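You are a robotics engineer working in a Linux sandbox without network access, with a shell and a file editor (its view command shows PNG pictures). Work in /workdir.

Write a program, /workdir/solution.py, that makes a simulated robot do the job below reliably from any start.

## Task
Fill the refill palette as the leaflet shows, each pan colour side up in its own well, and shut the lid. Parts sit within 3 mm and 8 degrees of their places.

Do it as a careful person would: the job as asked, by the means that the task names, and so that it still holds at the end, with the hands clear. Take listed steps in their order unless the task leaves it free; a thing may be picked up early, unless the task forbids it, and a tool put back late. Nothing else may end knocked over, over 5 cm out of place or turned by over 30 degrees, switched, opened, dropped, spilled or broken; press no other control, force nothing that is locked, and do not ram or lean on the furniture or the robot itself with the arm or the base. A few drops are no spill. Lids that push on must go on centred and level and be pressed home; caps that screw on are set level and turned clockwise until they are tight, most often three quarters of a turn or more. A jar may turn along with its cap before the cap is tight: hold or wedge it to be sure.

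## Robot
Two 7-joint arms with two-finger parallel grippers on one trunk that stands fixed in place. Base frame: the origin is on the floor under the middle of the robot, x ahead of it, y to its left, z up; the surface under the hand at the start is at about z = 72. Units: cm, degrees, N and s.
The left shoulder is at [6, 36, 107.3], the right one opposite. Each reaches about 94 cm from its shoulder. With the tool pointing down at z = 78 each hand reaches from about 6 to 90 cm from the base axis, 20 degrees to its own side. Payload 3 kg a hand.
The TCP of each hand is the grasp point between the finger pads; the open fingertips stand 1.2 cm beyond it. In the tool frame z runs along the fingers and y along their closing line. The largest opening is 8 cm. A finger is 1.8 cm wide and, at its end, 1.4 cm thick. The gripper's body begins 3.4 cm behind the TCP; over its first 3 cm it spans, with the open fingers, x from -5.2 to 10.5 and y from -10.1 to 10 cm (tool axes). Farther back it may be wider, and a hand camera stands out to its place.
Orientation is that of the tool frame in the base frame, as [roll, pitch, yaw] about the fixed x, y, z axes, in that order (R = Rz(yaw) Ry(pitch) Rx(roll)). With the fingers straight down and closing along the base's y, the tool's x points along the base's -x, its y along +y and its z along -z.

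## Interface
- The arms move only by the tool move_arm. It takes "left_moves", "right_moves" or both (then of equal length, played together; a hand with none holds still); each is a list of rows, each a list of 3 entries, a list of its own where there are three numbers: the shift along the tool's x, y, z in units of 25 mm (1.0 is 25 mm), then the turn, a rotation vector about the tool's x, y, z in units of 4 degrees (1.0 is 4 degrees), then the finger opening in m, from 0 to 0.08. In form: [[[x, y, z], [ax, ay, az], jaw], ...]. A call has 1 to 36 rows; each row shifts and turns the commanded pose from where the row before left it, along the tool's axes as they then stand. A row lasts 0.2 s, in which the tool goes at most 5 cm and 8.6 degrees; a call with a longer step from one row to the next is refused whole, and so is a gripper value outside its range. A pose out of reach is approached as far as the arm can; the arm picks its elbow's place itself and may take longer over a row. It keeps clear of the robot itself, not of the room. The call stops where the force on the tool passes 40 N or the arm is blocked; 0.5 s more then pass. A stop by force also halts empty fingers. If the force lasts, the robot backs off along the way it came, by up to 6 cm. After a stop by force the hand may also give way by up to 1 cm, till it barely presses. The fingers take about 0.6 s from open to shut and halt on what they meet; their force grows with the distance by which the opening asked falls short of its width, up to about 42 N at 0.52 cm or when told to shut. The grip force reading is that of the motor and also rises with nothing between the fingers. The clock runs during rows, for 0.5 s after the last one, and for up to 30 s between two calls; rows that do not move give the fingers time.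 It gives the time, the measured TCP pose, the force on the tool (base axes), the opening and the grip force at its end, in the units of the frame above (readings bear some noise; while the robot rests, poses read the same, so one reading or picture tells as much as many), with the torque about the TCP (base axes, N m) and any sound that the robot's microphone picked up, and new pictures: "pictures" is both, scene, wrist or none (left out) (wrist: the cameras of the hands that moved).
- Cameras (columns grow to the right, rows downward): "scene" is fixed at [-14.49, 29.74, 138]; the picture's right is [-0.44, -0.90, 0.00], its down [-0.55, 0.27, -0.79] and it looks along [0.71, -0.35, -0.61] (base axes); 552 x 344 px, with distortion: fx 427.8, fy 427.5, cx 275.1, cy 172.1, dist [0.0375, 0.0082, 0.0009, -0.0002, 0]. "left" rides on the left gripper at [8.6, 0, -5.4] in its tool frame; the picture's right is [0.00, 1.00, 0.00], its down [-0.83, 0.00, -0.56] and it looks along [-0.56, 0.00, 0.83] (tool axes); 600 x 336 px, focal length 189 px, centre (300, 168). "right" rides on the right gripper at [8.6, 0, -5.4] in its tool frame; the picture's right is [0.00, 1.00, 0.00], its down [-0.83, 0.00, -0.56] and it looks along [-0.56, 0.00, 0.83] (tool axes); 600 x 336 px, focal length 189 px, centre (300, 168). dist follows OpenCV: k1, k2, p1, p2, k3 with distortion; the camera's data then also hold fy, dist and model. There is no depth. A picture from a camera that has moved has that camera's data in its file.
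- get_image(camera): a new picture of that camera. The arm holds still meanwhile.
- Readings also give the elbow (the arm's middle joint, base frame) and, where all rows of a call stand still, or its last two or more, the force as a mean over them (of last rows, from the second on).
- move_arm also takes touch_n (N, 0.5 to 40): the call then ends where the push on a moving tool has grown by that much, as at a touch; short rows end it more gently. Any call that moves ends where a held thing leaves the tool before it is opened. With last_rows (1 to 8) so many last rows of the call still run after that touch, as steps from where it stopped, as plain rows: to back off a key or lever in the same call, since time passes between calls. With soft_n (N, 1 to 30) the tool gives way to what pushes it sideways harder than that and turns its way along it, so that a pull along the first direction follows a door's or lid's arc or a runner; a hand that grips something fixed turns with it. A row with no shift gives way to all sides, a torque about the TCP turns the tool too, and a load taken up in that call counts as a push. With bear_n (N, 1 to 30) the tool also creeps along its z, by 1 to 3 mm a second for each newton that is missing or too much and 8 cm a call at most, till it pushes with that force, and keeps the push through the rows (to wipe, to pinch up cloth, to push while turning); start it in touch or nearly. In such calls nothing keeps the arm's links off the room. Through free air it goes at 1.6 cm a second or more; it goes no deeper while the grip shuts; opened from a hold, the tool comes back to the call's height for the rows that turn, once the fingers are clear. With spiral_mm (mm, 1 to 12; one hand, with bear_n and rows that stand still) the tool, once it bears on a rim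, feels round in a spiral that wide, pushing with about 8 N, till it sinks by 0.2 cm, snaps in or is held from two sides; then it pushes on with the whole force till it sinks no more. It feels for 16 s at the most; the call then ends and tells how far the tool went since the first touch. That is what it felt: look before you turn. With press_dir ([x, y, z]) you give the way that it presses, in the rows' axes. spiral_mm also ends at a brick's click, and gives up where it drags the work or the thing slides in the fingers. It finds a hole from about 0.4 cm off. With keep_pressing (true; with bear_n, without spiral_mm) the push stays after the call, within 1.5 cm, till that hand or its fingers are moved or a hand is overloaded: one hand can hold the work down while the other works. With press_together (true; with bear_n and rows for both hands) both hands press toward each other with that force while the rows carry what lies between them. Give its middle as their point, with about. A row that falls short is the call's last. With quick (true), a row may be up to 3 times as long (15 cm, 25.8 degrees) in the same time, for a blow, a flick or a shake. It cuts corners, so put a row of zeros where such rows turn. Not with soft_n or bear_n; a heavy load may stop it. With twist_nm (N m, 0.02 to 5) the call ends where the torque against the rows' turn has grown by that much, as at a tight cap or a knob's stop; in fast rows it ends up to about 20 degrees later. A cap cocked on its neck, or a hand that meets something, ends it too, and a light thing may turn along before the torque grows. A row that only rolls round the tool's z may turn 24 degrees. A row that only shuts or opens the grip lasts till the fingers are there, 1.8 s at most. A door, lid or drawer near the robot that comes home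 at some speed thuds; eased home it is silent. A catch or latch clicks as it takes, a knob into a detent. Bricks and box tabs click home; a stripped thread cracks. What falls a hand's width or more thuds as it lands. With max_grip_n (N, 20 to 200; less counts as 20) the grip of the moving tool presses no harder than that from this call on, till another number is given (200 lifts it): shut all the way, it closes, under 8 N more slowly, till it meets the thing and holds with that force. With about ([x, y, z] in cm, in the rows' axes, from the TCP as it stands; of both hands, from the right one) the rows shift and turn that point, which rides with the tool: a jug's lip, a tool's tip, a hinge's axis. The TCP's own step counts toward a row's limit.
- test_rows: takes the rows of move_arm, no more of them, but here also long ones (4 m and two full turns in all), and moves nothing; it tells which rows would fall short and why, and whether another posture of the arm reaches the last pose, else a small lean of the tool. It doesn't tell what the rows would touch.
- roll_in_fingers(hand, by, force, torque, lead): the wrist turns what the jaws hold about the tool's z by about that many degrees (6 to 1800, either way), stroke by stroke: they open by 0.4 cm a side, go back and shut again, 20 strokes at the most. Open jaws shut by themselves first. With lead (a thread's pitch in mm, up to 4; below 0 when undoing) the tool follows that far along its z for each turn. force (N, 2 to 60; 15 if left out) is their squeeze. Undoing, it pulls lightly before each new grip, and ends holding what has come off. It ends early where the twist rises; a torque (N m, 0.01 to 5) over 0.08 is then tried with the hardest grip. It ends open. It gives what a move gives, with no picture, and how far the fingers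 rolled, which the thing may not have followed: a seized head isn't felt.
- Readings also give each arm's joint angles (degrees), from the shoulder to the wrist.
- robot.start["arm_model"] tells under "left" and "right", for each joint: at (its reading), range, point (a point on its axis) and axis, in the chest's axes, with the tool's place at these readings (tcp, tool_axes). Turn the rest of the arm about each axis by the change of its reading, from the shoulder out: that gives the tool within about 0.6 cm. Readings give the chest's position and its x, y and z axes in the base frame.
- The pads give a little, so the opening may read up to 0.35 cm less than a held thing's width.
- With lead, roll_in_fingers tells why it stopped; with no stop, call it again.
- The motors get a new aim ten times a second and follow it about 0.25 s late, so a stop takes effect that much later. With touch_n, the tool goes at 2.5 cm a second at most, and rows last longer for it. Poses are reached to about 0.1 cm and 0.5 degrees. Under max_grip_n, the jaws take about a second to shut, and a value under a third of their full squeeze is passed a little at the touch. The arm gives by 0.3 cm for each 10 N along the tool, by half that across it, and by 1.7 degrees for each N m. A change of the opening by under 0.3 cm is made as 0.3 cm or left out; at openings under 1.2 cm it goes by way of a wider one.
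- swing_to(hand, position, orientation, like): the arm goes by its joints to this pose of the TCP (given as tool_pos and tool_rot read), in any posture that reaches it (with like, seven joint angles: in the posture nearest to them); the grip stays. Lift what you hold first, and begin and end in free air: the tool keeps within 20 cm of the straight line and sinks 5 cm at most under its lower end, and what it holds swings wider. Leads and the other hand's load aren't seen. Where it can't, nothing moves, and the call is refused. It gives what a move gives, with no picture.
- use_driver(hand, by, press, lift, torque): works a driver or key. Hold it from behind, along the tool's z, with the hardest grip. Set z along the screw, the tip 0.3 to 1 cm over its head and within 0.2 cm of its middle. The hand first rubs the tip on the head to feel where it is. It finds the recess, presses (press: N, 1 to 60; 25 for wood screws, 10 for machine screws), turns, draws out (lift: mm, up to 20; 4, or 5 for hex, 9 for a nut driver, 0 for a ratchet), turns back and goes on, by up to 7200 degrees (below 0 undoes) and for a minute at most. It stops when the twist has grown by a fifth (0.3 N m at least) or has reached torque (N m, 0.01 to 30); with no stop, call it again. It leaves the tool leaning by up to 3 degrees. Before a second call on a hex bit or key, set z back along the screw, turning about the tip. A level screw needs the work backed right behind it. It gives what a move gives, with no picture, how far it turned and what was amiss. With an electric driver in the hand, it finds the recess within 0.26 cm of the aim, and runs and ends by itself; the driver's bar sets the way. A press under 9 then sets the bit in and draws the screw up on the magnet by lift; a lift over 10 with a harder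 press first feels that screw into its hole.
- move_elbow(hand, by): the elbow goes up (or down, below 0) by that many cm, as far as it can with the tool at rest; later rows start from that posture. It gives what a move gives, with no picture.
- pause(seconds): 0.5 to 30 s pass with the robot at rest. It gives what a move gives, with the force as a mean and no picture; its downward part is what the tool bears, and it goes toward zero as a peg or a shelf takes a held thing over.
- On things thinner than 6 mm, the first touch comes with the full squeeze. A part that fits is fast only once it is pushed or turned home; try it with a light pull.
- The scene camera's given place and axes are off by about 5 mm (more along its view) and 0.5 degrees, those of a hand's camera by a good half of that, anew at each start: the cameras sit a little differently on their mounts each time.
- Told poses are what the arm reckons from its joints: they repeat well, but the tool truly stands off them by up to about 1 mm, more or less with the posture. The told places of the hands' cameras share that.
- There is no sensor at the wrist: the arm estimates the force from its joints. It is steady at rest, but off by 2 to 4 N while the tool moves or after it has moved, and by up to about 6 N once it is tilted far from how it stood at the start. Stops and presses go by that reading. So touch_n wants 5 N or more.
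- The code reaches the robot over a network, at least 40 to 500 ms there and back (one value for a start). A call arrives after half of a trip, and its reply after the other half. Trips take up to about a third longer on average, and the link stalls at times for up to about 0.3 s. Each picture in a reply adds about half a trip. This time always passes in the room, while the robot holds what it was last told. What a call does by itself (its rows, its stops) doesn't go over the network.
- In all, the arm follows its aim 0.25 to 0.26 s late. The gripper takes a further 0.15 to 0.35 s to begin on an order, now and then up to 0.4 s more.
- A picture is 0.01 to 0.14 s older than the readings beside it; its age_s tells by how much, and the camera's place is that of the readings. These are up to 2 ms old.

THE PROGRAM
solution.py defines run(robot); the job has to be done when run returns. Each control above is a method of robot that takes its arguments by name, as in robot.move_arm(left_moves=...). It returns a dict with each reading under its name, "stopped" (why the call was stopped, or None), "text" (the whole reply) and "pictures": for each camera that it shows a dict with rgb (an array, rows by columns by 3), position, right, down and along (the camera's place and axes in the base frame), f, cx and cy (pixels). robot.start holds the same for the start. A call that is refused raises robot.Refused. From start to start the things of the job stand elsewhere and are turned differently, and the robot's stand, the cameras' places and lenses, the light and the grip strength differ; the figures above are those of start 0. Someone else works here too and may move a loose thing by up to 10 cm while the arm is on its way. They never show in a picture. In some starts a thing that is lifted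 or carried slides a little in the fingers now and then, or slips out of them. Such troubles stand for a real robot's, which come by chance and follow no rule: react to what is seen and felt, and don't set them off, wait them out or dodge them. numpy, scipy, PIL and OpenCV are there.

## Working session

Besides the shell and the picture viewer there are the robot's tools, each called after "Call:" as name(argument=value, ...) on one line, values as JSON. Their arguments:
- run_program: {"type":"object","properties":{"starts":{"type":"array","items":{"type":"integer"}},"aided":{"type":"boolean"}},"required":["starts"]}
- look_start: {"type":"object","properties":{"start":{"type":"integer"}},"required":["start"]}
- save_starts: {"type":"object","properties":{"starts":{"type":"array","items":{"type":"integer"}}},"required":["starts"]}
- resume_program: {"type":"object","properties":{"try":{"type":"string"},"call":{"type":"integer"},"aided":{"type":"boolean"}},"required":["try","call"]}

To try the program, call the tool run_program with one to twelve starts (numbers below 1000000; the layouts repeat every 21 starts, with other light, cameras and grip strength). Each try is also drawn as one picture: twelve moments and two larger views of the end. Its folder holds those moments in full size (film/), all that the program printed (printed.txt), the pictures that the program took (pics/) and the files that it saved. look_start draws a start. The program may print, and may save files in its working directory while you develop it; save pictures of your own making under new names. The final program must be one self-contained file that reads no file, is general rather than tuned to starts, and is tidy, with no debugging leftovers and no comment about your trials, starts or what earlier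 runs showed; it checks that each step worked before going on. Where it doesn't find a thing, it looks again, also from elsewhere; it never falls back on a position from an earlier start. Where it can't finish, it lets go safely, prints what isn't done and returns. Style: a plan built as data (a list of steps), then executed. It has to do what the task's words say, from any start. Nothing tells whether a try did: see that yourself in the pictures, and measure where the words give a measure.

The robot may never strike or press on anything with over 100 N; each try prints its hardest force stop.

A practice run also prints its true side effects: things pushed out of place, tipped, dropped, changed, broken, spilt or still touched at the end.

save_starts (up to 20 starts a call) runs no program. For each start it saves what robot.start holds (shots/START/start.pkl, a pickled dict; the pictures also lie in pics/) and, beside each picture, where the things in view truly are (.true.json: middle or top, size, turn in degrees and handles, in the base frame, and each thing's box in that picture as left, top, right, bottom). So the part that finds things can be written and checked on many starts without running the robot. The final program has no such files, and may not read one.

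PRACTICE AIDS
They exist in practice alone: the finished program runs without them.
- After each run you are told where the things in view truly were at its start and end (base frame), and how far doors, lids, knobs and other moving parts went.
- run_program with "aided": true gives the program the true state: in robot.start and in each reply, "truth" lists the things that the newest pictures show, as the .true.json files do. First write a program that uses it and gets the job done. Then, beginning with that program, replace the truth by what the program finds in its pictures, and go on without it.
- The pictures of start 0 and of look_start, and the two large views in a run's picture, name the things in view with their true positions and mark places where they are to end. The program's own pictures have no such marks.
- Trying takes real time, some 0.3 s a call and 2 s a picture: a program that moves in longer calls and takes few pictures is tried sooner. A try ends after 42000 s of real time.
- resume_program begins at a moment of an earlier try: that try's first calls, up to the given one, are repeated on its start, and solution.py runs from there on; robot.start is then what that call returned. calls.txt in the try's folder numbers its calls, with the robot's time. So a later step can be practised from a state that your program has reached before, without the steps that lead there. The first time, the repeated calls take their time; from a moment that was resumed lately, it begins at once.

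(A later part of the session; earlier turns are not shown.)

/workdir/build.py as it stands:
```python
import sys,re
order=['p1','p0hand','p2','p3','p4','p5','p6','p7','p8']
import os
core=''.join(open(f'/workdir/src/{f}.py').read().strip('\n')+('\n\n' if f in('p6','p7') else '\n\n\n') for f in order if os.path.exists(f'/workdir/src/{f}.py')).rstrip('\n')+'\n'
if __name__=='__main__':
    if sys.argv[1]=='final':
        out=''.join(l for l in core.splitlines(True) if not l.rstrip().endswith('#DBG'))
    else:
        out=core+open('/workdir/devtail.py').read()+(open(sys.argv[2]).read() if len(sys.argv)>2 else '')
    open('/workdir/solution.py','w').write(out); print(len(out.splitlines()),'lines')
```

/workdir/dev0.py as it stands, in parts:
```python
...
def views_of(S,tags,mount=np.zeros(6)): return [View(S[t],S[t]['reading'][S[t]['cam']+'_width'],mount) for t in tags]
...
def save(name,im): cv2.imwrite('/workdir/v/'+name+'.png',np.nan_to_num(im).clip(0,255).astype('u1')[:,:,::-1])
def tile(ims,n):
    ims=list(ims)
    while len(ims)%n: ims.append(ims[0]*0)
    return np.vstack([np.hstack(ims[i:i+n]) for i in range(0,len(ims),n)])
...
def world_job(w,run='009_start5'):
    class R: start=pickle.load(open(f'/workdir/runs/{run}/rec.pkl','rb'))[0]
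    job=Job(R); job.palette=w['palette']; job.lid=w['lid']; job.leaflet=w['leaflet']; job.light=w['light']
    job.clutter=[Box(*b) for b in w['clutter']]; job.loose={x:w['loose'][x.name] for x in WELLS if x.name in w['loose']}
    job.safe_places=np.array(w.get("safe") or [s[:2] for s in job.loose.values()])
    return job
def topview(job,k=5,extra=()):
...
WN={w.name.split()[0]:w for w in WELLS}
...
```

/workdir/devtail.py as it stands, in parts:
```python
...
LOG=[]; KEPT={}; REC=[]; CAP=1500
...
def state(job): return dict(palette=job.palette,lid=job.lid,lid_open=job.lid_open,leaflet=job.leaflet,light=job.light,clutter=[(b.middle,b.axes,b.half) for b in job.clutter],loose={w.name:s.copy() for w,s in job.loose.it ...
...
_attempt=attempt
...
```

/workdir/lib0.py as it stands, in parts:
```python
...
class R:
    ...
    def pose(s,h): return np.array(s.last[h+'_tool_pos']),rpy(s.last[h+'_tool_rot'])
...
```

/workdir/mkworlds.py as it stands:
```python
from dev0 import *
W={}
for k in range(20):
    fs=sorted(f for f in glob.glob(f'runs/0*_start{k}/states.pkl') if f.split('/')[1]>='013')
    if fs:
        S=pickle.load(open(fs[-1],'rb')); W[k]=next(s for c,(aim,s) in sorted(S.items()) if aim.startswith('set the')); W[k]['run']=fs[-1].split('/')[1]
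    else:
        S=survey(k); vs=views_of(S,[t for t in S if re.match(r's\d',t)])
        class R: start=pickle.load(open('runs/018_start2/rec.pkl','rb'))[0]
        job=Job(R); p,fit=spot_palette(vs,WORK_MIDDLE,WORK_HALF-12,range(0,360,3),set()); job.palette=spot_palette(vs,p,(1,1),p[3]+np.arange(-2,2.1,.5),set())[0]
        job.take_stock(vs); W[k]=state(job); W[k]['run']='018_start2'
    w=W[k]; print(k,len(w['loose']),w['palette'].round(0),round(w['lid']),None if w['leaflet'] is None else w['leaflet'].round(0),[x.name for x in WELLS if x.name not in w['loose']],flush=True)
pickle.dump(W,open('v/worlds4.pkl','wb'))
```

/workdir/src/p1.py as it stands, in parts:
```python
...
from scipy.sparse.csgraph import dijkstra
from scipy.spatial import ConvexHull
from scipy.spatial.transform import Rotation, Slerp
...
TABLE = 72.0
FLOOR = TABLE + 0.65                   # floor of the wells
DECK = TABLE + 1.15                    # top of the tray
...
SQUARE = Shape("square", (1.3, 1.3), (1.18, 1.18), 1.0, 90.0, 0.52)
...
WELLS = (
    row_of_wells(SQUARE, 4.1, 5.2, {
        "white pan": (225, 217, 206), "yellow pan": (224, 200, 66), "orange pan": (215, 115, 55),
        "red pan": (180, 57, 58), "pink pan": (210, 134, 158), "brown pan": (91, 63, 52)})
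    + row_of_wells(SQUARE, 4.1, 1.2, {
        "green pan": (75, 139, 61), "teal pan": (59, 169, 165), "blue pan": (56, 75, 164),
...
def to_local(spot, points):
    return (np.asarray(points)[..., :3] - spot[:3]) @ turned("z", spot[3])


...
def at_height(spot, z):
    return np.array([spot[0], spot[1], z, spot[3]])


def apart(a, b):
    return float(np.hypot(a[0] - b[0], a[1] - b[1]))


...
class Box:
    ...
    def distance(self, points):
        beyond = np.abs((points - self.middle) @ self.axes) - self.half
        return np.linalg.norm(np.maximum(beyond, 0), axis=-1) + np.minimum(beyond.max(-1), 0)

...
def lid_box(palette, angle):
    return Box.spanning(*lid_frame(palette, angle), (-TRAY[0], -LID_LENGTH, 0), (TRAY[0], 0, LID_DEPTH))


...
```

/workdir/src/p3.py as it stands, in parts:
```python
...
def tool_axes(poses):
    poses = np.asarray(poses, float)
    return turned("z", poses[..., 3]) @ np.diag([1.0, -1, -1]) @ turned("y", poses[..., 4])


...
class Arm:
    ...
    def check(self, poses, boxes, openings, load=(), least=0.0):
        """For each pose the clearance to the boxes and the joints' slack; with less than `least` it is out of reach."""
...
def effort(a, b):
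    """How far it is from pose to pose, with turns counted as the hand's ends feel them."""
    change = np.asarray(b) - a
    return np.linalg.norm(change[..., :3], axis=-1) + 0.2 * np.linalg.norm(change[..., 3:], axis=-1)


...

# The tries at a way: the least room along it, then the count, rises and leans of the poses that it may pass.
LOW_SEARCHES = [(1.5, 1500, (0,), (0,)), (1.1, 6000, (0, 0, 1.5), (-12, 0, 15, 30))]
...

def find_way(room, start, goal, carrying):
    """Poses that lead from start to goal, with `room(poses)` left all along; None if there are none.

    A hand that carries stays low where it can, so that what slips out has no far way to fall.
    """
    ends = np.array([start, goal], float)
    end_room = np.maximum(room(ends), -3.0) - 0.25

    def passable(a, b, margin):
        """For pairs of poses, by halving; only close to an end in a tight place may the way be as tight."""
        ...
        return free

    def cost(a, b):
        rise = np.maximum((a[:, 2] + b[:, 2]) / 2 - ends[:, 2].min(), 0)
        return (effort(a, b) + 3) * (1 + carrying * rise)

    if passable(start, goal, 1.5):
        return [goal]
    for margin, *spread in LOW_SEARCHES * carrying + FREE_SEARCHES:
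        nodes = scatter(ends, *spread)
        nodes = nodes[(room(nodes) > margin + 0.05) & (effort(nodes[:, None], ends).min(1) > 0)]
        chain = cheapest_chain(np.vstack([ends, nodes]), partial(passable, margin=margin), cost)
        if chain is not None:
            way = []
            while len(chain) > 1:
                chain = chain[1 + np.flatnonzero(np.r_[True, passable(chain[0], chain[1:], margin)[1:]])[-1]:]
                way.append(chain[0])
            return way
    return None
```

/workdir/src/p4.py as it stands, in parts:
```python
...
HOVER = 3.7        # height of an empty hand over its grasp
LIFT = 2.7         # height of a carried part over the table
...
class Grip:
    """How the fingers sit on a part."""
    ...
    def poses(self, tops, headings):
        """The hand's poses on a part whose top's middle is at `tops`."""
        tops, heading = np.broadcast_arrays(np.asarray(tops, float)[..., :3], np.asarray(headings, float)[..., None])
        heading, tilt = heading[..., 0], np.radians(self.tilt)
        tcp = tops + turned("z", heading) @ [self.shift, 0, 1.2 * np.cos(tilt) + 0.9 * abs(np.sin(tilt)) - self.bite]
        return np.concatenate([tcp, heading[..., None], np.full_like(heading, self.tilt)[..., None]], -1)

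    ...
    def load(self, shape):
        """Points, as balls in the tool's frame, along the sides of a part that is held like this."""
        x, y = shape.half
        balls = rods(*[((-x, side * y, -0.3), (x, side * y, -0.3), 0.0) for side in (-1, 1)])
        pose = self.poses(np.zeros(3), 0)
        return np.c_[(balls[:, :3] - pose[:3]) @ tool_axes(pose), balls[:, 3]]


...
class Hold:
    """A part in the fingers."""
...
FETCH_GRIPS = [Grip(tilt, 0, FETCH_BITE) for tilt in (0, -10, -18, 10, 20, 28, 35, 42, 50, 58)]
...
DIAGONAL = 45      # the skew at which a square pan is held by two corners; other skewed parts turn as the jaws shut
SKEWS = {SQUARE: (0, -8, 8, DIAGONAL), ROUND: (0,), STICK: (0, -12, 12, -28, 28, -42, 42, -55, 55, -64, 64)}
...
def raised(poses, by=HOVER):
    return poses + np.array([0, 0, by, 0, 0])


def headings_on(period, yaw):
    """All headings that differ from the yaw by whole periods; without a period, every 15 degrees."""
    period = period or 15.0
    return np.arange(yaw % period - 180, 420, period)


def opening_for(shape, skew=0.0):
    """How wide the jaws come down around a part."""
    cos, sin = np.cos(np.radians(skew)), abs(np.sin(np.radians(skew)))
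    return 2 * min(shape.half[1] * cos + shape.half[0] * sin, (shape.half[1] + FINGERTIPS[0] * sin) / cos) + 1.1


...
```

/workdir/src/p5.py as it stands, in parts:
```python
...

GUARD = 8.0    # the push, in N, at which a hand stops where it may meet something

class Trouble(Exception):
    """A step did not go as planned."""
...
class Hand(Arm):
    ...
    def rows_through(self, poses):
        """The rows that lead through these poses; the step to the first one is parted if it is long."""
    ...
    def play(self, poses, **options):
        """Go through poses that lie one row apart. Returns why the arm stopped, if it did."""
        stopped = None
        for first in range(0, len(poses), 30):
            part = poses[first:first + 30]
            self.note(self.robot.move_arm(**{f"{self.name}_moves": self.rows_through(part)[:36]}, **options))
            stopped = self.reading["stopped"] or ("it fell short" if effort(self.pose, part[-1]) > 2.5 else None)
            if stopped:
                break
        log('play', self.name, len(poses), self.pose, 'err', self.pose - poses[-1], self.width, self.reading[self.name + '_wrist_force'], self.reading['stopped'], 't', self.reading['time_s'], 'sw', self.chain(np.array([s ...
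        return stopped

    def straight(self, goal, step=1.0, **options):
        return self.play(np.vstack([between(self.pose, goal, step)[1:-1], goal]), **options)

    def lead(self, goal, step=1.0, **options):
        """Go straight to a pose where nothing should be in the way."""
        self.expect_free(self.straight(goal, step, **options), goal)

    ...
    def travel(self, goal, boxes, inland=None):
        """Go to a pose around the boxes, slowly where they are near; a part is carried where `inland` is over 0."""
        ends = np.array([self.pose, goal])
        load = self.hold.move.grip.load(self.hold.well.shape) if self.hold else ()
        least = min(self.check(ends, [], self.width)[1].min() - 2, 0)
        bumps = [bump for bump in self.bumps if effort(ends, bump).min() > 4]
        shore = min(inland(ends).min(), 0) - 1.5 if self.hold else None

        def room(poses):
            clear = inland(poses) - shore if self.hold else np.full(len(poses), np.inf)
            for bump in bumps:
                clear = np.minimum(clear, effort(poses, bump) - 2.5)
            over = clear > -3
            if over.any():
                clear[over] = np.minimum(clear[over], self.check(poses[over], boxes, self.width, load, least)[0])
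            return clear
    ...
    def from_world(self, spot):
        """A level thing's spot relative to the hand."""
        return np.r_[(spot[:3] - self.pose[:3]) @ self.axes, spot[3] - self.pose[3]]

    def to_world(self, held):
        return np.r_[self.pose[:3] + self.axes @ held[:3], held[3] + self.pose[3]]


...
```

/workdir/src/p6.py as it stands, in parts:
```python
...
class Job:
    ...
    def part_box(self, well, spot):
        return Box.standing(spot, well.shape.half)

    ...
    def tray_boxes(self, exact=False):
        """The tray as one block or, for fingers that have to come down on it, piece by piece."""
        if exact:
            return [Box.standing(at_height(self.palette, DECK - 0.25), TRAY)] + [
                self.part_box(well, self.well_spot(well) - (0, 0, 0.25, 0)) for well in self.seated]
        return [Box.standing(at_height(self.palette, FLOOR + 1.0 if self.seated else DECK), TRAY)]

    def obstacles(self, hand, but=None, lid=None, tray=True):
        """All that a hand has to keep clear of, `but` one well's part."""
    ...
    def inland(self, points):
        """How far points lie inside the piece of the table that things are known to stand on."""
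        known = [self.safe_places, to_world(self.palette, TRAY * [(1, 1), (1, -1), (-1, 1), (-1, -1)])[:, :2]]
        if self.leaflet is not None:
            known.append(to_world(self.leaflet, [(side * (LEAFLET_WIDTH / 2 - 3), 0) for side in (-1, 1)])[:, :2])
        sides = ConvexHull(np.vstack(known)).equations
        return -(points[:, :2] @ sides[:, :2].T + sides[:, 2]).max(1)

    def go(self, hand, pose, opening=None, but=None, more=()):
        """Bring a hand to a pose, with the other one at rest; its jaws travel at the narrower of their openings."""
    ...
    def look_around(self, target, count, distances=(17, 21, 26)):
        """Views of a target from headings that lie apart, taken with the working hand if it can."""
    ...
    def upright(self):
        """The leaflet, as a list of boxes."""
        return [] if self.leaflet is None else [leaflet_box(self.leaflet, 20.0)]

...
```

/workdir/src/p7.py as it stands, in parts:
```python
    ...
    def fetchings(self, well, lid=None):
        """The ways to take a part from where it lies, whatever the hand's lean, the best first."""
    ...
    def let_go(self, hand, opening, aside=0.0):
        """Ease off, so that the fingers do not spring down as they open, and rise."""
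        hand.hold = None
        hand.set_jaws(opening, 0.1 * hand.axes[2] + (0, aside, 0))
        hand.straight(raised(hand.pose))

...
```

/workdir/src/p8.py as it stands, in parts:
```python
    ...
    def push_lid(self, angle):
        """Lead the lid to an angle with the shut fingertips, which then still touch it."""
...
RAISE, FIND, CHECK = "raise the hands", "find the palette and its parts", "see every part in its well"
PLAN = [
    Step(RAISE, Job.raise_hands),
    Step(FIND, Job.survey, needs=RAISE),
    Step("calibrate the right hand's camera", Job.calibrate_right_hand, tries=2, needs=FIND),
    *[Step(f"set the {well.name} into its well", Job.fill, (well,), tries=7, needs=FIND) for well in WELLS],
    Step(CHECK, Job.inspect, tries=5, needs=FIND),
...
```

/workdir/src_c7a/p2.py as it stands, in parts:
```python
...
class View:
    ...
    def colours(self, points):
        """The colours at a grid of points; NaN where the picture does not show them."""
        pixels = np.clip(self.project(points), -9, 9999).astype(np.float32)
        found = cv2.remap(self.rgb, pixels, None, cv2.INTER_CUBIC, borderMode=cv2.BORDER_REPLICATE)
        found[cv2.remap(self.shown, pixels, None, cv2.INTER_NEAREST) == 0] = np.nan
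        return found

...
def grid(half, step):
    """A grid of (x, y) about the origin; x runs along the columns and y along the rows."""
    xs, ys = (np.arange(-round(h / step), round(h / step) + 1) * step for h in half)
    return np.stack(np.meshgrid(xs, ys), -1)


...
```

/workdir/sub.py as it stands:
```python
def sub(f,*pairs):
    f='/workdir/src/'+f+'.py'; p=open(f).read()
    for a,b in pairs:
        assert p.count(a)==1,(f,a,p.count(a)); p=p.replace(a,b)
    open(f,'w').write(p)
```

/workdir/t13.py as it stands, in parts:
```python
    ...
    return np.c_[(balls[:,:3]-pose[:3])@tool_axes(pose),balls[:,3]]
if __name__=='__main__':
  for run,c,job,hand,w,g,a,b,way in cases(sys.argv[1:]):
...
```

```bash
cd /workdir && sed -i 's/self.rows_through(part)\[:36\]/self.rows_through(part)/' src/p5.py && sed -i "s/if f.split('\/')\[1\]>='013')/if f.split('\/')[1]>='013' and '015' not in f)/" mkworlds.py && python mkworlds.py | tail -2
cat > sim.py <<'E'
"""Kinematic dry run of the plan: python sim.py layout[:seed] ..."""
from dev0 import *
class FakeHand(Hand):
    def play(s,poses,**o):
        P=np.array(poses); s.rows_through(P[:30]); s.pose=P[-1].copy(); s.axes=tool_axes(s.pose)
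        if s.hold: s.top=max(s.top,P[:,2].max()); s.carried+=len(P)
        s.rows+=len(P)
    def mind_elbow(s,p): return len(p)
    def set_jaws(s,o,shift=None): s.jaw=s.width=o
class Sim(Job):
    def take(s,well,move):
        h=move.hand; s.go(h,raised(move.source),opening_for(well.shape,move.skew)); h.straight(move.source)
        h.set_jaws(2*well.shape.half[1]*(1.38 if move.skew==DIAGONAL else 1)); h.top=0; h.carried=0
        h.hold=Hold(well,move,h.from_world(s.loose[well])*[1,0,1,0]-[0,0,0,DIAGONAL*(move.skew==DIAGONAL)]); h.lead(raised(move.source,LIFT))
    def note(s,tag,h): s.line.append(tag+('^%d'%(h.top-76) if h.top>79 else '')+('~%d'%h.carried if h.carried>60 else ''))
    def set_down(s,h,pose):
        w,m=h.hold.well,h.hold.move; loc=to_local(s.palette,s.loose[w])[:2]
        s.go(h,raised(pose,LIFT),but=w); h.straight(pose); s.loose[w]=at_height(h.to_world(h.hold.spot),TABLE+w.shape.height); s.let_go(h,h.width+1.1)
        s.note('[%s %s t%d%s]'%(w.name[:4],h.name[0],m.grip.tilt,' k%d'%m.skew if m.skew else ''),h)
    def seat(s,w,m):
        h=m.hand; s.take(w,m); s.go(h,raised(m.target,LIFT+TABLE-FLOOR),but=w); h.straight(m.target); s.let_go(h,h.width+.3); del s.loose[w]; s.seated.add(w); s.note(h.name[0],h)
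    def leave_lid(s,h,away):
        h.straight(h.pose+away); h.straight(raised(h.pose,HOVER+1)); middle=(lid_box(s.palette,s.lid).middle+s.palette[:3])/2
        s.look_around(np.maximum(middle,(-np.inf,-np.inf,DECK+3)),2,(26,32)); s.line.append('L%d'%s.lid)
    def survey(s): s.line.append('SURVEY')
    def find_again(s,w): raise Trouble('lost')
FakeHand.look=lambda s,*a: None
def make(w):
    j=world_job(w,w['run']); j.__class__=Sim; j.line=[]; j.lid_open=j.lid
    for h in j.hands: h.__class__=FakeHand; h.pose=h.rest.copy(); h.axes=tool_axes(h.pose); h.top=h.carried=h.rows=0
    return j
def shuffle(j,seed,W):
    """parts at random places, as in the real layouts"""
    rng=np.random.default_rng(seed); j.loose={}; pool=[(WN[n.split()[0]].shape is SQUARE,s) for w in W.values() for n,s in w['loose'].items()]
    solid=j.upright()+j.tray_boxes()+j.clutter
    for w in WELLS:
        while True:
            sq,s=pool[rng.integers(len(pool))]; s=np.r_[s[:2]+rng.normal(size=2),TABLE+w.shape.height,rng.uniform(0,180)]
            if sq!=(w.shape is SQUARE) and rng.random()<.8: continue
            pts=to_world(s,[(x*(w.shape.half[0]-w.shape.half[1]),0) for x in (-1,0,1)])
            if min(b.distance(pts).min() for b in solid+[j.part_box(o,p) for o,p in j.loose.items()])>w.shape.half[1]+GAP and j.inland(s[None])[0]>-1: break
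        j.loose[w]=s
    j.safe_places=np.vstack([j.safe_places,[s[:2] for s in j.loose.values()]])
GAP=2.5
def dry(j):
    bad=0
    for step in PLAN[3:]:
        if step.aim==CHECK:
            j.look_around(j.palette,4); continue
        if step.action is Job.shut_lid: step=replace(step,action=lambda j:j.leave_lid(j.push_lid(0.)[0],np.zeros(5)))
        LOG.clear(); r=_attempt(j,step); T=[l.split(' well ')[-1].replace('the ','') for l in LOG if 'TROUBLE' in l]
        if T: j.line.append('{%s%dx %s}'%('FAIL ' if r else '',len(T),T[-1][-40:]))
        if r:
            bad+=1; w=step.arguments[0] if step.arguments else None
            if w in j.loose: j.line.append(str(j.loose[w].round(1))+str(to_local(j.palette,j.loose[w])[:2].round(1)))
    return bad
import dev0; _attempt=dev0._attempt
if __name__=='__main__':
    W=pickle.load(open('v/worlds4.pkl','rb'))
    for a in sys.argv[1:]:
        k,*seed=map(int,a.split(':')); j=make(W[k]); t=time.time()
        if seed: shuffle(j,seed[0],W)
        dry(j); print(a,re.sub(r'(?<=[lr]) (?=[lr](?: |$))','',' '.join(j.line)),'%.0fs'%(time.time()-t),flush=True)
E
(python sim.py 8 10 12 14 16 7 0 2 4 6 > v/s1.txt 2>&1 &) ; timeout 560 python sim.py 13 15 17 19 1 3 5 9 11 18; cat v/s1.txt
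```

```text
18 18 [ 53.  -9.  73. 177.] 112 [  49.  -25.   72. -168.] []
19 18 [57. -1. 73. 77.] 112 [  59.  -32.   72. -191.] []
13 l L55 [yelll t10]~63 [blue r t0] [blac r t0] [bron l t0] L111 ll [red  r t0] ll [brow r t20] lllllllrrllll L0 42s
15 ll L55 [oran l t10] [pink r t10 k8] [blue r t-18] [purp r t20 k45] [blac r t10] L110 l [red  r t0] llllrllllrrrlll L0 44s
8 [whit r t35 k-8] llll [pink r t-10] l L55 [brow r t0 k-8] [gree r t-10]^14 [blue r t-10] [seco r t28 k64] L111 ll [tealr t35 k8] lrl [grey l t35 k45] lllrllll L0 67sTraceback (most recent call last):
  File "core", line 1971, in attempt
  File "core", line 1838, in fill
  File "core", line 1728, in stage
dev0.Trouble: no hand can get at the orange pan

During handling of the above exception, another exception occurred:

Traceback (most recent call last):
  File "/workdir/sim.py", line 63, in <module>
    dry(j); print(a,re.sub(r'(?<=[lr]) (?=[lr](?: |$))','',' '.join(j.line)),'%.0fs'%(time.time()-t),flush=True)
    ~~~^^^
  File "/workdir/sim.py", line 51, in dry
    LOG.clear(); r=_attempt(j,step); T=[l.split(' well ')[-1].replace('the ','') for l in LOG if 'TROUBLE' in l]
                   ~~~~~~~~^^^^^^^^
  File "core", line 1973, in attempt
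AttributeError: type object 'R' has no attribute 'Refused'
```

```bash
cd /workdir && pkill -f sim.py; sed -i 's/    class R: start=pickle.load(open(f.\/workdir\/runs\/{run}\/rec.pkl.,.rb.))\[0\]/&; Refused=KeyboardInterrupt/' dev0.py && grep -n "class R" dev0.py; export OMP_NUM_THREADS=1 OPENBLAS_NUM_THREADS=1; (python sim.py 10 12 14 16 7 0 2 4 > v/s1.txt 2>&1 &) ; timeout 570 python sim.py 17 19 1 3 5 9 11 18 6; cat v/s1.txt
```

```text
30:class Replay:
31:    class Refused(Exception): pass
44:    class R: start=pickle.load(open(f'/workdir/runs/{run}/rec.pkl','rb'))[0]; Refused=KeyboardInterrupt
17 [whit r t0 k45] ll {FAIL 7x no hand can get at orange pan} [ 83.2 -10.6  73.   60. ][-33.2  13. ] llll [teall t42] lll L55 [grey r t-10] [rose r t10] L112 llrlrrrr L0 53s
19 l [yelll t28] lrrrlrrlrrl [firs r t-18]^14 rl L55 [high l t-10] L111 lll l^26 L0 42s
1 ll L55 [oran r t0 k8] [pink l t0]^14 [bron l t0] L111 llll [gree r t0 k8] l [teall t35 k8] ll [purp r t0] lll [firs l t28] llllll L0 66s
3 l l^14 l L55 [red  l t-18 k8] [gree l t0] [blue r t-10 k45] [blac r t0] L111 l^14 rrrrrrrrllllll L0 76s
5 rll [red  r t28] l [pink l t35 k-8] l [brow l t42] lr L55 [teall t20] [blac r t0] L111 llllll [seco l t10 k42] lllll L0 39s
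9 [whit l t42] llll L55 [pink r t0] [bron l t0] L112 lllll [purp l t35] llrrrrrlr L0 59s
11 lll [red  r t-10] l [pink r t28] l [brow l t35 k45] llr L55 [blue r t0] [blac l t0] L112 l [purp r t-18] lllllllll L0 43s
18 lll [red  r t28] lllllrl [grey l t28] llrrrrrr L0 11s
6 lrrrr r~87 L55 [gree l t0] [purp r t0] [seco r t10] L111 r [tealr t28 k-8] rlllllrllll L0 107s
10 [whit r t35 k8] lllr [pink r t-18 k-8] rrr [teall t35 k45] lrllr L55 [firs r t0] [high l t0] [bron l t0]^14 L112 l [seco l t0 k55] [seco l t0]^3 [seco l t0]^3 [seco l t0]^3 [seco l t0]^3 [seco l t0]^3 {FAIL 7x left hand finds no way} [ 32.  -26.   72.9  90. ][-18.5  18.3] [seco l t0]^3 l l^14 l^20 l L0 168s
12 ll [oran l t-18] ll L55 [pink r t20] [purp r t20 k8] L111 ll [gree l t35 k45] llllllrrrrrl L0 23s
14 L55 [whit r t0 k-8] [oran r t0] [blue r t10 k-8] [grey l t-18 k-8] L110 llll [pink l t50 k-8] llllllllllllll L0 29s
16 lllll [brow r t-10] lrllll [blac l t-18] lrr L55 [high r t10] [peac l t10]^14 L111 llll L0 40s
7 L55 [whit l t0] [pink l t-10] [brow l t20] [gree l t10] [teall t0] [blue l t0] L111 l^14 l^14 l [red  l t20] l~61 l l^14 l^14 l^14 ll l^20 l^14 llllll L0 134s
0 ll L55 [oran l t0] L112 l [red  l t28] lrll [teall t35 k8] lllrrrr r^20 l^14 l l^14 L0 65s
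2 l [yellr t0] l L55 [oran r t10] L111 ll [pink r t0] llllll [grey l t28 k8] lrrrrrrr L0 27s
```

```bash
cd /workdir; cat > t24.py <<'E'
from sim import *
W=pickle.load(open('v/worlds4.pkl','rb')); ims=[]
j=make(W[17]); w=WN['orange']; ims.append(topview(j,6))
for h in j.hands:
    R=[]
    for g in FETCH_GRIPS:
        for sk in SKEWS[SQUARE]:
            for p in g.poses(j.loose[w],headings_on(90,j.loose[w][3]+sk)):
                r,s=h.check(p,j.obstacles(h,w),opening_for(SQUARE,sk))
                if s[0]>0: R.append((r[0],g.tilt,sk,p))
    for r,t,sk,p in sorted(R,key=lambda r:-r[0])[:4]: print(h.name,t,sk,p,why(j,h,p,j.obstacles(h,w),opening_for(SQUARE,sk)))
j=make(W[10]); w=WN['second']; ims.append(topview(j,6))
for m in j.fetchings(w)[:8]: print(m.hand.name,m.grip.tilt,m.skew,m.source,round(m.cost,1))
save('a',np.hstack(ims))
E
python t24.py
```

```text
right -10 45 [ 83.2  -10.6   73.62 195.   -10.  ] slack 7 room -0.11 box [ 85. -12.  78.] half [0.7 0.4 1.3] ball [ 0.  -2.  -5.5  2.1]
right 10 45 [ 83.2  -10.6   73.62 375.    10.  ] slack 7 room -0.11 box [ 85. -12.  78.] half [0.7 0.4 1.3] ball [ 0.   2.1 -5.5  2.1]
right 42 -8 [ 83.2  -10.6   73.77  52.    42.  ] slack 7 room -0.78 box [ 86. -14.  76.] half [0.4 0.7 1.3] ball [ 0.   3.3 -2.2  0.6]
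right 50 -8 [ 83.2  -10.6   73.74  52.    50.  ] slack 24 room -0.82 box [ 86. -18.  75.] half [0.7 1.4 1.3] ball [ 0.   6.1 -5.5  2.1]
left 0 -42 [ 31.   -28.75  73.38  13.     0.  ] 6.8
left 0 55 [ 31.   -28.75  73.38 -70.     0.  ] 7.3
left 0 -64 [ 31.   -28.75  73.38 171.     0.  ] 8.6
left 0 55 [ 31.   -28.75  73.38 110.     0.  ] 8.8
left 0 -28 [ 31.   -28.75  73.38 207.     0.  ] 9.2
left -10 55 [ 31.   -28.75  73.52 -70.   -10.  ] 9.3
left -10 -64 [ 31.   -28.75  73.52 171.   -10.  ] 10.0
left 10 -28 [ 31.   -28.75  73.52  27.    10.  ] 10.1
```

View /workdir/v/a.png

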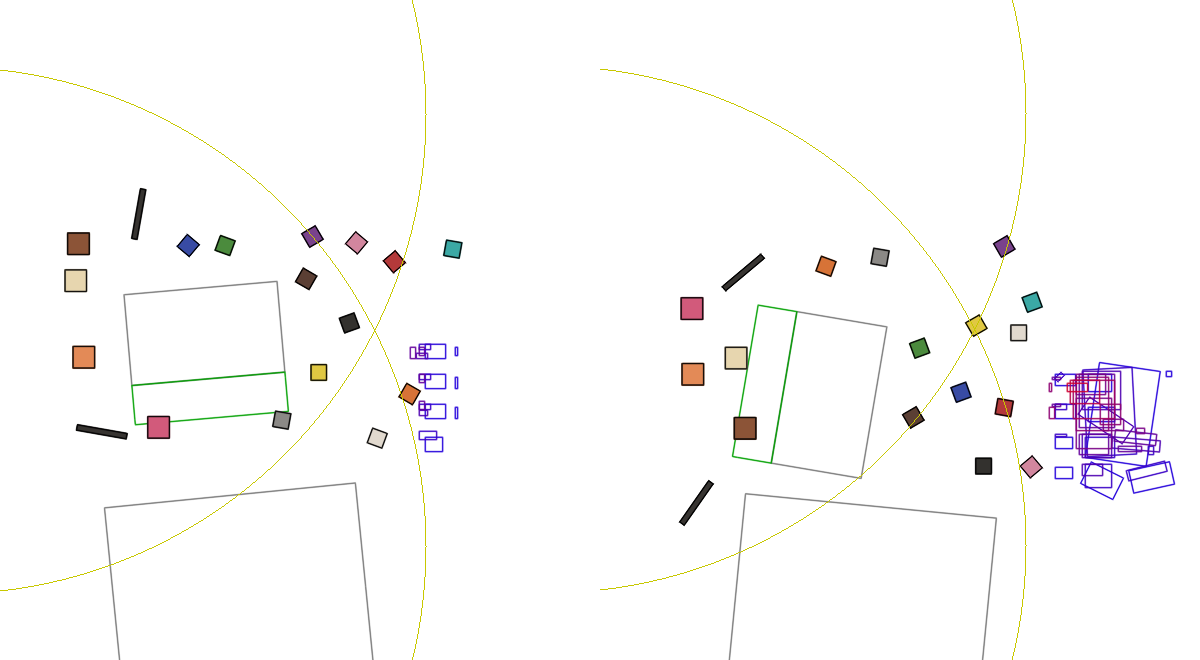

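```bash
cd /workdir && cat > t25.py <<'E'
from sim import *
W=pickle.load(open('v/worlds4.pkl','rb')); ims=[]
for k in (0,1,3,7,8,10,14,16,17,19):
    S=survey(k); vs=views_of(S,[t for t in S if re.match(r's\d',t)])
    st=0.33; G=grid((50,50),st).copy(); pts=np.concatenate([G+(60,0),np.full(G.shape[:2]+(1,),72.)],-1)
    C=np.array([v.colours(pts) for v in vs]); im=np.nan_to_num(np.nanmedian(C,0)).clip(0,255).astype('u1')
    j=make(W[k]); d=j.inland(pts.reshape(-1,3)).reshape(pts.shape[:2])
    im[abs(d)<.2]=(0,255,0); im[abs(d+4)<.2]=(255,255,0); im=im[::-1].copy(); cv2.putText(im,str(k),(3,20),0,.7,(255,255,255),2); ims.append(im)
save('a',tile(ims,5))
E
python t25.py 2>&1 | grep -v Warn | tail -3
```

```text
  C=np.array([v.colours(pts) for v in vs]); im=np.nan_to_num(np.nanmedian(C,0)).clip(0,255).astype('u1')
```

View /workdir/v/a.png

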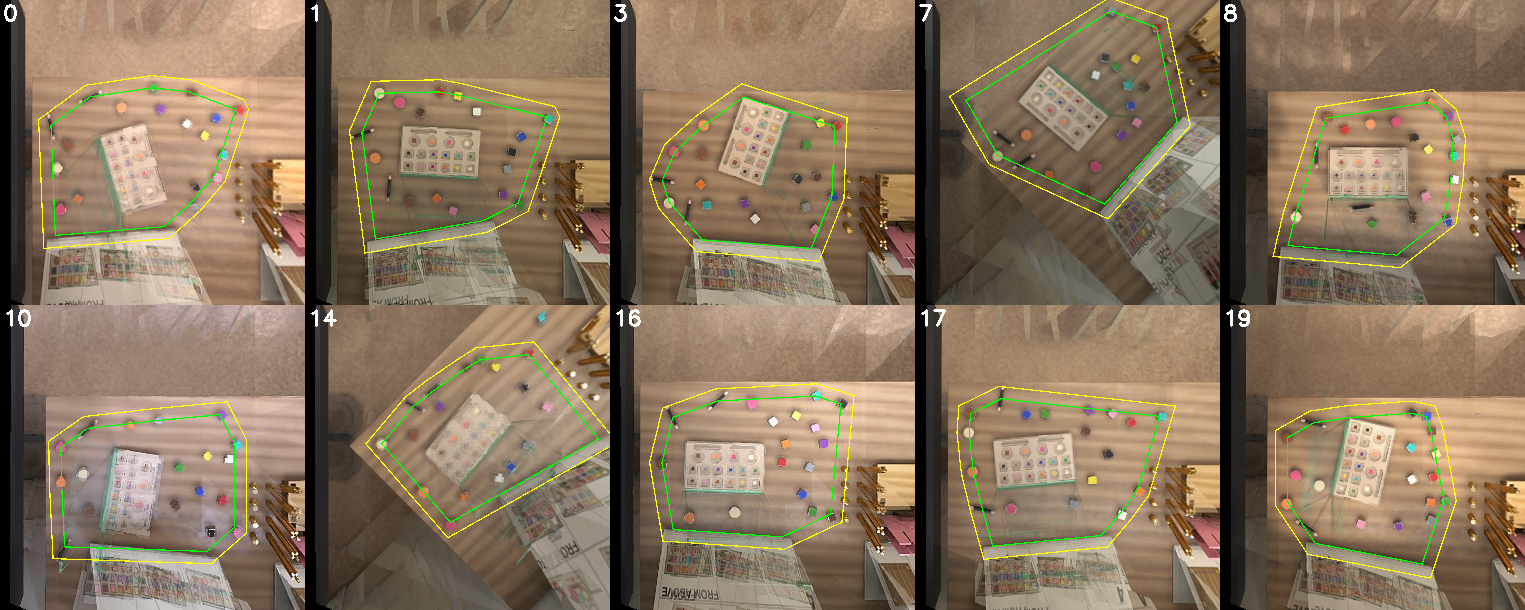

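```bash
cd /workdir && cat > t26.py <<'E'
from sim import *
W=pickle.load(open('v/worlds4.pkl','rb'))
print(type(TR),list(TR)[:25]); print(str(TR[14])[:300])
E
python t26.py
```

```text
<class 'dict'> [0, 1, 2, 3, 4, 5, 6, 7, 8, 9, 10, 11, 12, 13, 14, 15, 16, 17, 18, 19]
{'refill': {'name': 'refill palette', 'centre': [62.9, 6.4, 72.6], 'size': [25.6, 15.2, 1.2], 'yaw': -130.0, 'tilt': 0, 'foot_top_z': [72.0, 73.1]}, 'white': {'name': 'white eyeshadow pan', 'centre': [73.2, -6.6, 72.5], 'size': [2.6, 2.6, 1.0], 'yaw': 170.0, 'tilt': 0, 'foot_top_z': [72.0, 73.0]}, '
```

```bash
cd /workdir && cat > t26.py <<'E'
from sim import *
W=pickle.load(open('v/worlds4.pkl','rb'))
for k,w in W.items():
    bad=[(n,s[:2].round(0),TR[k][n.split()[0]]['centre'][:2]) for n,s in w['loose'].items() if n.split()[0] in TR[k] and apart(s,np.array(TR[k][n.split()[0]]['centre']))>1]
    c=np.array([t['centre'][:2] for n,t in TR[k].items() if n in WN])
    print(k,len(c),c.min(0),c.max(0),bad)
E
python t26.py
```

```text
0 15 [ 28.4 -17.5] [87.4 21.4] []
1 15 [ 32.7 -18.4] [89.5 20.1] []
2 15 [ 25.4 -28.1] [84.7 13.6] []
3 15 [ 29.  -24.9] [83.8  9.6] []
4 15 [ 32.6 -23.7] [85.2 15.1] []
5 15 [ 31.5 -22.5] [88.5 14.7] []
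6 15 [ 28.3 -21.5] [83.1 16.1] []
7 15 [37.  -6.8] [89.2 46.5] []
8 15 [ 34.5 -22.8] [86.7 16.5] []
9 15 [ 25.6 -16. ] [88.6 21.6] []
10 15 [ 30.1 -22.7] [86.9 13.9] []
11 15 [ 26.2 -16.6] [87.2 20.4] []
12 15 [ 24.5 -18. ] [87.9 20.9] []
13 15 [ 31.1 -25.4] [82.  13.1] []
14 15 [ 35.4 -21.2] [88.4 44.5] []
15 15 [ 28.2 -18.5] [82.1 15.2] []
16 15 [ 36.5 -19.3] [86.4 20.3] []
17 15 [ 27.1 -17.9] [90.1 15.7] []
18 15 [ 25.  -17.4] [85.2 18.9] []
19 15 [ 31.7 -21.9] [83.8 14.9] []
```

```bash
cd /workdir && cat > t27.py <<'E'
from sim import *
W=pickle.load(open('v/worlds4.pkl','rb')); C=[]
old=FakeHand.travel
def travel(s,goal,boxes,inland=None):
    a=s.pose.copy(); ok=False
    try: s.top=0; old(s,goal,boxes,inland); ok=True
    finally:
        if s.hold and (s.top>79 or not ok or s.carried>60):
            C.append(dict(k=k,w=state(j),hand=s.name,a=a,b=goal,well=s.hold.well.name,grip=(s.hold.move.grip.tilt,s.hold.move.grip.shift,s.hold.move.grip.bite),width=s.width,top=s.top))
FakeHand.travel=travel
for k in map(int,sys.argv[2:]):
    j=make(W[k]); dry(j)
pickle.dump(C,open(sys.argv[1],'wb')); print(len(C))
E
export OMP_NUM_THREADS=1 OPENBLAS_NUM_THREADS=1; python t27.py v/c1.pkl 0 1 3 8 16 & python t27.py v/c2.pkl 19 7 10 ; wait
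```

```text
8
18
```

```bash
cd /workdir && cat > t28.py <<'E'
from sim import *
import dev0
W=pickle.load(open('v/worlds4.pkl','rb')); C=pickle.load(open('v/c1.pkl','rb'))+pickle.load(open('v/c2.pkl','rb'))
def setup(c):
    w=dict(c['w']); w['run']=W[c['k']]['run']; j=make(w); j.seated={x for x in WELLS if x.name in w['seated']}; h=j.hands[c['hand']=='right']; well=WN[c['well'].split()[0]]
    return j,h,well,j.obstacles(h,well),Grip(*c['grip']).load(well.shape)
def mkroom(c,shore):
    j,h,well,boxes,ld=setup(c); ends=np.array([c['a'],c['b']]); least=min(h.check(ends,[],c['width'])[1].min()-2,0); sh=min(j.inland(ends).min(),shore)-1.5
    def room(p):
        x=j.inland(p)-sh; o=x>-3
        if o.any(): x[o]=np.minimum(x[o],h.check(p[o],boxes,c['width'],ld,least)[0])
        return x
    return room
if __name__=='__main__':
  seen=set()
  for i,c in enumerate(C):
    key=(c['k'],c['well'],round(c['w']['lid']))
    if key in seen or i%2!=int(sys.argv[1]): continue
    seen.add(key); out=[]
    for shore in (-3,-12):
        t=time.time(); y=find_way(mkroom(c,shore),c['a'],c['b'],True); out.append('None' if y is None else '^%d len%d %ds'%(max(p[2] for p in y)-c['a'][2],sum(effort(p,q) for p,q in zip([c['a']]+y,y)),time.time()-t))
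    print(i,c['k'],c['well'][:5],c['hand'][0],'lid%d'%c['w']['lid'],c['a'][[0,1,3,4]].round(0),c['b'][[0,1,3,4]].round(0),'top%d'%(c['top']-76),out,flush=True)
E
export OMP_NUM_THREADS=1 OPENBLAS_NUM_THREADS=1; python t28.py 0 > v/s1.txt & python t28.py 1 > v/s2.txt; wait; sort -n v/s1.txt v/s2.txt
```

```text
0 0 highl r lid112 [ 28.  -4. 210.   0.] [ 58. -12. 196.   0.] top20 ['^0 len76 2s', '^0 len76 2s']
1 0 rose  l lid112 [ 30. -18.  15.   0.] [57. -6. 16.  0.] top14 ['^0 len102 5s', '^0 len102 1s']
2 0 bronz l lid112 [ 31.   3. 195.  -8.] [ 53.   5. 196.  -8.] top14 ['^0 len61 4s', '^0 len57 5s']
3 1 pink  l lid55 [ 59. -18.  70.   0.] [74.  8. 70.  0.] top14 ['^0 len101 8s', '^0 len130 3s']
4 3 yello l lid111 [79. 10. 20. -4.] [ 63.   8. 159.  -4.] top14 ['^14 len92 7s', '^0 len61 0s']
5 3 red p l lid111 [ 82.   8. 138.  -8.] [ 60.   0. 159.  -8.] top14 ['^14 len46 10s', '^0 len70 2s']
6 8 green r lid55 [ 59. -23. 320. -10.] [ 50.   8. 320. -10.] top14 ['^14 len47 8s', '^0 len66 1s']
7 16 peach l lid55 [ 36. -19. 105.  10.] [ 40.  10. 105.  10.] top14 ['^1 len87 6s', '^0 len51 6s']
8 19 first r lid111 [ 41.  11. 170. -18.] [ 72.   0. 240. -18.] top14 ['^1 len142 8s', '^0 len116 10s']
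9 19 bronz l lid111 [ 32.   6. -45.  -8.] [ 62.   7. -13.  -8.] top26 ['^0 len96 3s', '^0 len93 4s']
10 7 white l lid111 [ 72.  38. 250.  -8.] [ 53.  25. 230.  -8.] top14 ['^14 len53 9s', '^0 len59 1s']
11 7 yello l lid111 [ 82.  31. 240.  -4.] [ 57.  22. 230.  -4.] top14 ['^14 len55 9s', '^0 len75 1s']
12 7 brown l lid111 [ 80.  40. 220.  -8.] [ 69.  12. 230.  -8.] top14 ['^14 len56 10s', '^0 len90 8s']
13 7 green l lid111 [ 66.  40. 270.   0.] [ 51.  22. 230.   0.] top14 ['^14 len58 6s', '^0 len54 0s']
14 7 teal  l lid111 [ 82.  22. 250.   0.] [ 54.  19. 230.   0.] top14 ['^14 len71 8s', '^0 len84 1s']
15 7 grey  l lid111 [ 74.  47. 250.   0.] [ 64.  11. 230.   0.] top20 ['^20 len62 9s', '^0 len73 1s']
16 7 black l lid111 [72. 32. 80. -4.] [ 67.   9. 230.  -4.] top14 ['^14 len80 9s', '^0 len101 2s']
17 10 bronz l lid55 [ 39. -16. 195.   0.] [ 66. -10. 195.   0.] top14 ['^0 len105 1s', '^0 len79 1s']
18 10 secon l lid112 [ 32. -26.  90.   0.] [60. -6. 80.  0.] top-76 ['^0 len103 5s', '^0 len96 2s']
19 10 secon l lid112 [ 32. -26.  90.   0.] [60. -6. 80.  0.] top-76 ['^0 len103 5s', '^0 len96 2s']
24 10 rose  l lid112 [ 30.   4. 165.   0.] [ 56. -14. 170.   0.] top14 ['^0 len98 5s', '^0 len63 1s']
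25 10 peach l lid112 [ 30.  -7. 180.   0.] [ 57.  -8. 170.   0.] top20 ['^14 len52 6s', '^0 len68 1s']
```

```bash
cd /workdir && cat > t29.py <<'E'
from t28 import *
ims=[]
for i in map(int,sys.argv[1:]):
    c=C[i]; j,h,well,boxes,ld=setup(c); room=mkroom(c,-30); a,b=c['a'],c['b']
    X,Y,H=np.meshgrid(np.arange(22,92,1.5),np.arange(-30,56,1.5),np.arange(-90,400,15),indexing='ij'); t=time.time()
    inl=j.inland(np.c_[X[...,0].ravel(),Y[...,0].ravel()]).reshape(X.shape[:2]); out=[]
    im=topview(j,4)
    for tilt in (b[4],):
        P=np.c_[X.ravel(),Y.ravel(),np.full(X.size,a[2]),H.ravel(),np.full(X.size,tilt)]; ok=np.broadcast_to(inl[...,None]>-9,X.shape).ravel()
        R=np.full(X.size,-9.); idx=np.flatnonzero(ok)
        for s in range(0,len(idx),5000): R[idx[s:s+5000]]=room(P[idx[s:s+5000]])
        R=R.reshape(X.shape)
        ia,ib=[np.unravel_index(np.argmin(np.where(R.ravel()>1.1,effort(P,e),99)),X.shape) for e in (a,b)]
        for sh in (0,-1.5,-3,-4.5,-6,-8):
            L,n=ndimage.label((R>1.1)&(inl[...,None]>sh),np.ones((3,3,3))); out.append(int(L[ia]==L[ib] and L[ia]>0))
    for x,y,n,d in zip(X[...,0].ravel(),Y[...,0].ravel(),(R>1.1).sum(2).ravel(),inl.ravel()):
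        if n: cv2.circle(im,(int((x-15)*4),int((55-y)*4)),1,(0,0,255) if d>-3 else (255,170,0),-1)
    for e in (a,b): cv2.circle(im,(int((e[0]-15)*4),int((55-e[1])*4)),6,(255,0,0),2)
    ims.append(im); print(i,out,'%.0fs'%(time.time()-t),ok.sum(),flush=True)
save('a',tile(ims,4))
E
python t29.py 4 6 10 25
```

```text
4 [0, 0, 0, 0, 1, 1] 5s 50754
6 [1, 1, 1, 1, 1, 1] 4s 47784
10 [1, 1, 1, 1, 1, 1] 5s 61512
25 [0, 1, 1, 1, 1, 1] 3s 51942
```

View /workdir/v/a.png

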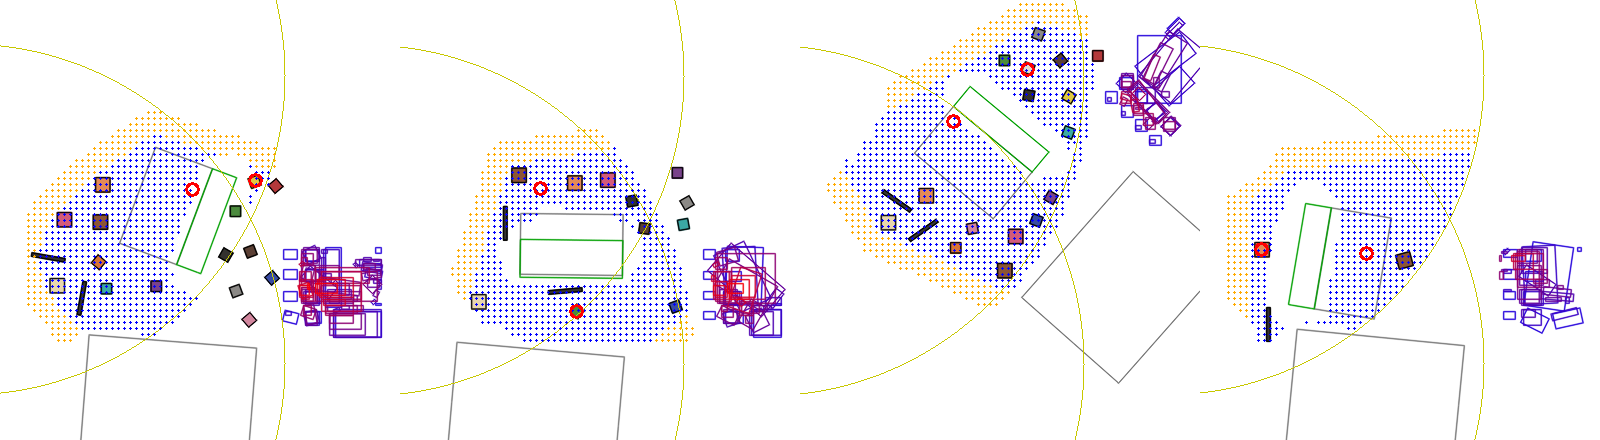

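```bash
cd /workdir && cat > e4.py <<'E'
from sub import sub
s=open('src/p3.py').read()
a=s.index('# The tries at a way'); b=s.index('def find_way')
s=s[:a]+'''def lattice(ends):
    """Poses all over the table, at the height and the lean of these ends."""
    axes = np.arange(22, 92, 1.5), np.arange(-32, 56, 1.5), ends[:, 2].max(), np.arange(-105, 420, 15), ends[0, 4]
    return np.stack(np.meshgrid(*axes), -1).reshape(-1, 5)


def scatter(ends, count):
    """Random poses about, between and over two ends."""
    dice = np.random.default_rng(count)
    near = dice.integers(2, size=count)
    shares = dice.random((count, 2)) * (dice.random((count, 2)) < 0.5)
    poses = ends[near] + shares[:, [0, 0, 0, 1, 1]] * (ends[1 - near] - ends[near])
    poses[:, :2] += dice.normal(size=(count, 2)) * dice.choice([0, 3, 10, 18, 18], (count, 1))
    poses[:, 0] = np.maximum(poses[:, 0], 22)    # not in among the robot's own parts
    poses[:, 2] = np.minimum(poses[:, 2] + dice.choice([0, 0, 0, 2, 4, 8, 14, 20, 26], count), 116)
    poses[:, 3] += dice.normal(size=count) * dice.choice([0, 0, 30, 60], count)
    return np.unique(poses, axis=0)


# The tries at a way: the poses that it may pass, and the least room along it.
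LOW_SEARCH = (lattice, 1.0)
FREE_SEARCHES = [(partial(scatter, count=count), margin) for count, margin in ((250, 1.5), (900, 0.9), (4000, 0.7))]


def cheapest_chain(nodes, passable, cost):
    """The cheapest chain of nodes from the first to the second; links are tested only when they promise well."""
    tree = cKDTree(nodes * (1, 1, 1, 0.13, 0.13))
    links = [(np.arange(len(near))[:, None] * len(nodes) + near).ravel() for near in (
        tree.query(tree.data[:some], min(count, len(nodes)))[1] for some, count in ((None, 21), (2, 300)))]
    a, b = np.unique(np.sort(np.divmod(np.concatenate(links), len(nodes)), 0), axis=1)
    costs, tested = cost(nodes[a], nodes[b]), a == b
    while True:
        graph = csr_matrix((costs, (a, b)), (len(nodes),) * 2)
        (out, back), (_, onward) = dijkstra(graph, directed=False, indices=(0, 1), return_predecessors=True)
        if np.isinf(out[1]):
            return None
        chain = [0]
        while chain[-1] != 1:
            chain.append(onward[chain[-1]])
        used = np.isin(a, chain) & ((onward[a] == b) | (onward[b] == a)) & np.isin(b, chain)
        if tested[used].all():
            return nodes[chain]
        promise = np.where(tested, np.inf, costs + np.minimum(out[a] + back[b], out[b] + back[a]) - used)
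        batch = np.argsort(promise)[:50 + len(nodes) // 50]
        costs[batch[~passable(nodes[a[batch]], nodes[b[batch]])]] = np.inf
        tested[batch] = True


'''+s[b:]
open('src/p3.py','w').write(s)
sub('p3',('''    for margin, *spread in LOW_SEARCHES * carrying + FREE_SEARCHES:
        nodes = scatter(ends, *spread)
        nodes = nodes[(room(nodes) > margin + 0.05) & (effort(nodes[:, None], ends).min(1) > 0)]
''','''    for spread, margin in [LOW_SEARCH] * carrying + FREE_SEARCHES:
        nodes = spread(ends)
        clear = np.concatenate([room(some) for some in np.array_split(nodes, len(nodes) // 5000 + 1)])
        nodes = nodes[(clear > margin + 0.1) & (effort(nodes[:, None], ends).min(1) > 0)]
'''))
sub('p1',('from scipy.spatial import ConvexHull','from scipy.spatial import ConvexHull, cKDTree'))
sub('p5',('''        shore = min(inland(ends).min(), 0) - 1.5 if self.hold else None
''','''        shore = min(inland(ends).min() - 1.5, -SHORE) if self.hold else None
'''),('''GUARD = 8.0 ''','''SHORE = 5.0    # how far the table is taken to go on beyond the things on it
GUARD = 8.0 '''))
E
python e4.py; sed -i 's/for shore in (-3,-12):/for shore in (-3.5,):/' t28.py; export OMP_NUM_THREADS=1 OPENBLAS_NUM_THREADS=1; python t28.py 0 > v/s1.txt & python t28.py 1 > v/s2.txt; wait; sort -n v/s1.txt v/s2.txt | sed -E 's/\[ *[0-9-].*\] top/top/'
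```

```text
0 0 highl r lid112 top20 ['^0 len68 4s']
1 0 rose  l lid112 top14 ['^0 len82 4s']
2 0 bronz l lid112 top14 ['^0 len135 5s']
3 1 pink  l lid55 top14 ['^0 len64 6s']
4 3 yello l lid111 top14 ['^8 len68 8s']
5 3 red p l lid111 top14 ['^14 len54 6s']
6 8 green r lid55 top14 ['^0 len73 4s']
7 16 peach l lid55 top14 ['^0 len63 4s']
8 19 first r lid111 top14 ['^20 len81 6s']
9 19 bronz l lid111 top26 ['^0 len80 3s']
10 7 white l lid111 top14 ['^0 len79 5s']
11 7 yello l lid111 top14 ['^0 len81 6s']
12 7 brown l lid111 top14 ['^0 len77 5s']
13 7 green l lid111 top14 ['^0 len81 5s']
14 7 teal  l lid111 top14 ['^0 len79 5s']
15 7 grey  l lid111 top20 ['^0 len94 5s']
16 7 black l lid111 top14 ['^0 len89 5s']
17 10 bronz l lid55 top14 ['^0 len71 4s']
18 10 secon l lid112 top-76 ['^0 len98 5s']
19 10 secon l lid112 top-76 ['^0 len98 5s']
24 10 rose  l lid112 top14 ['^0 len66 3s']
25 10 peach l lid112 top20 ['^0 len72 3s']
```

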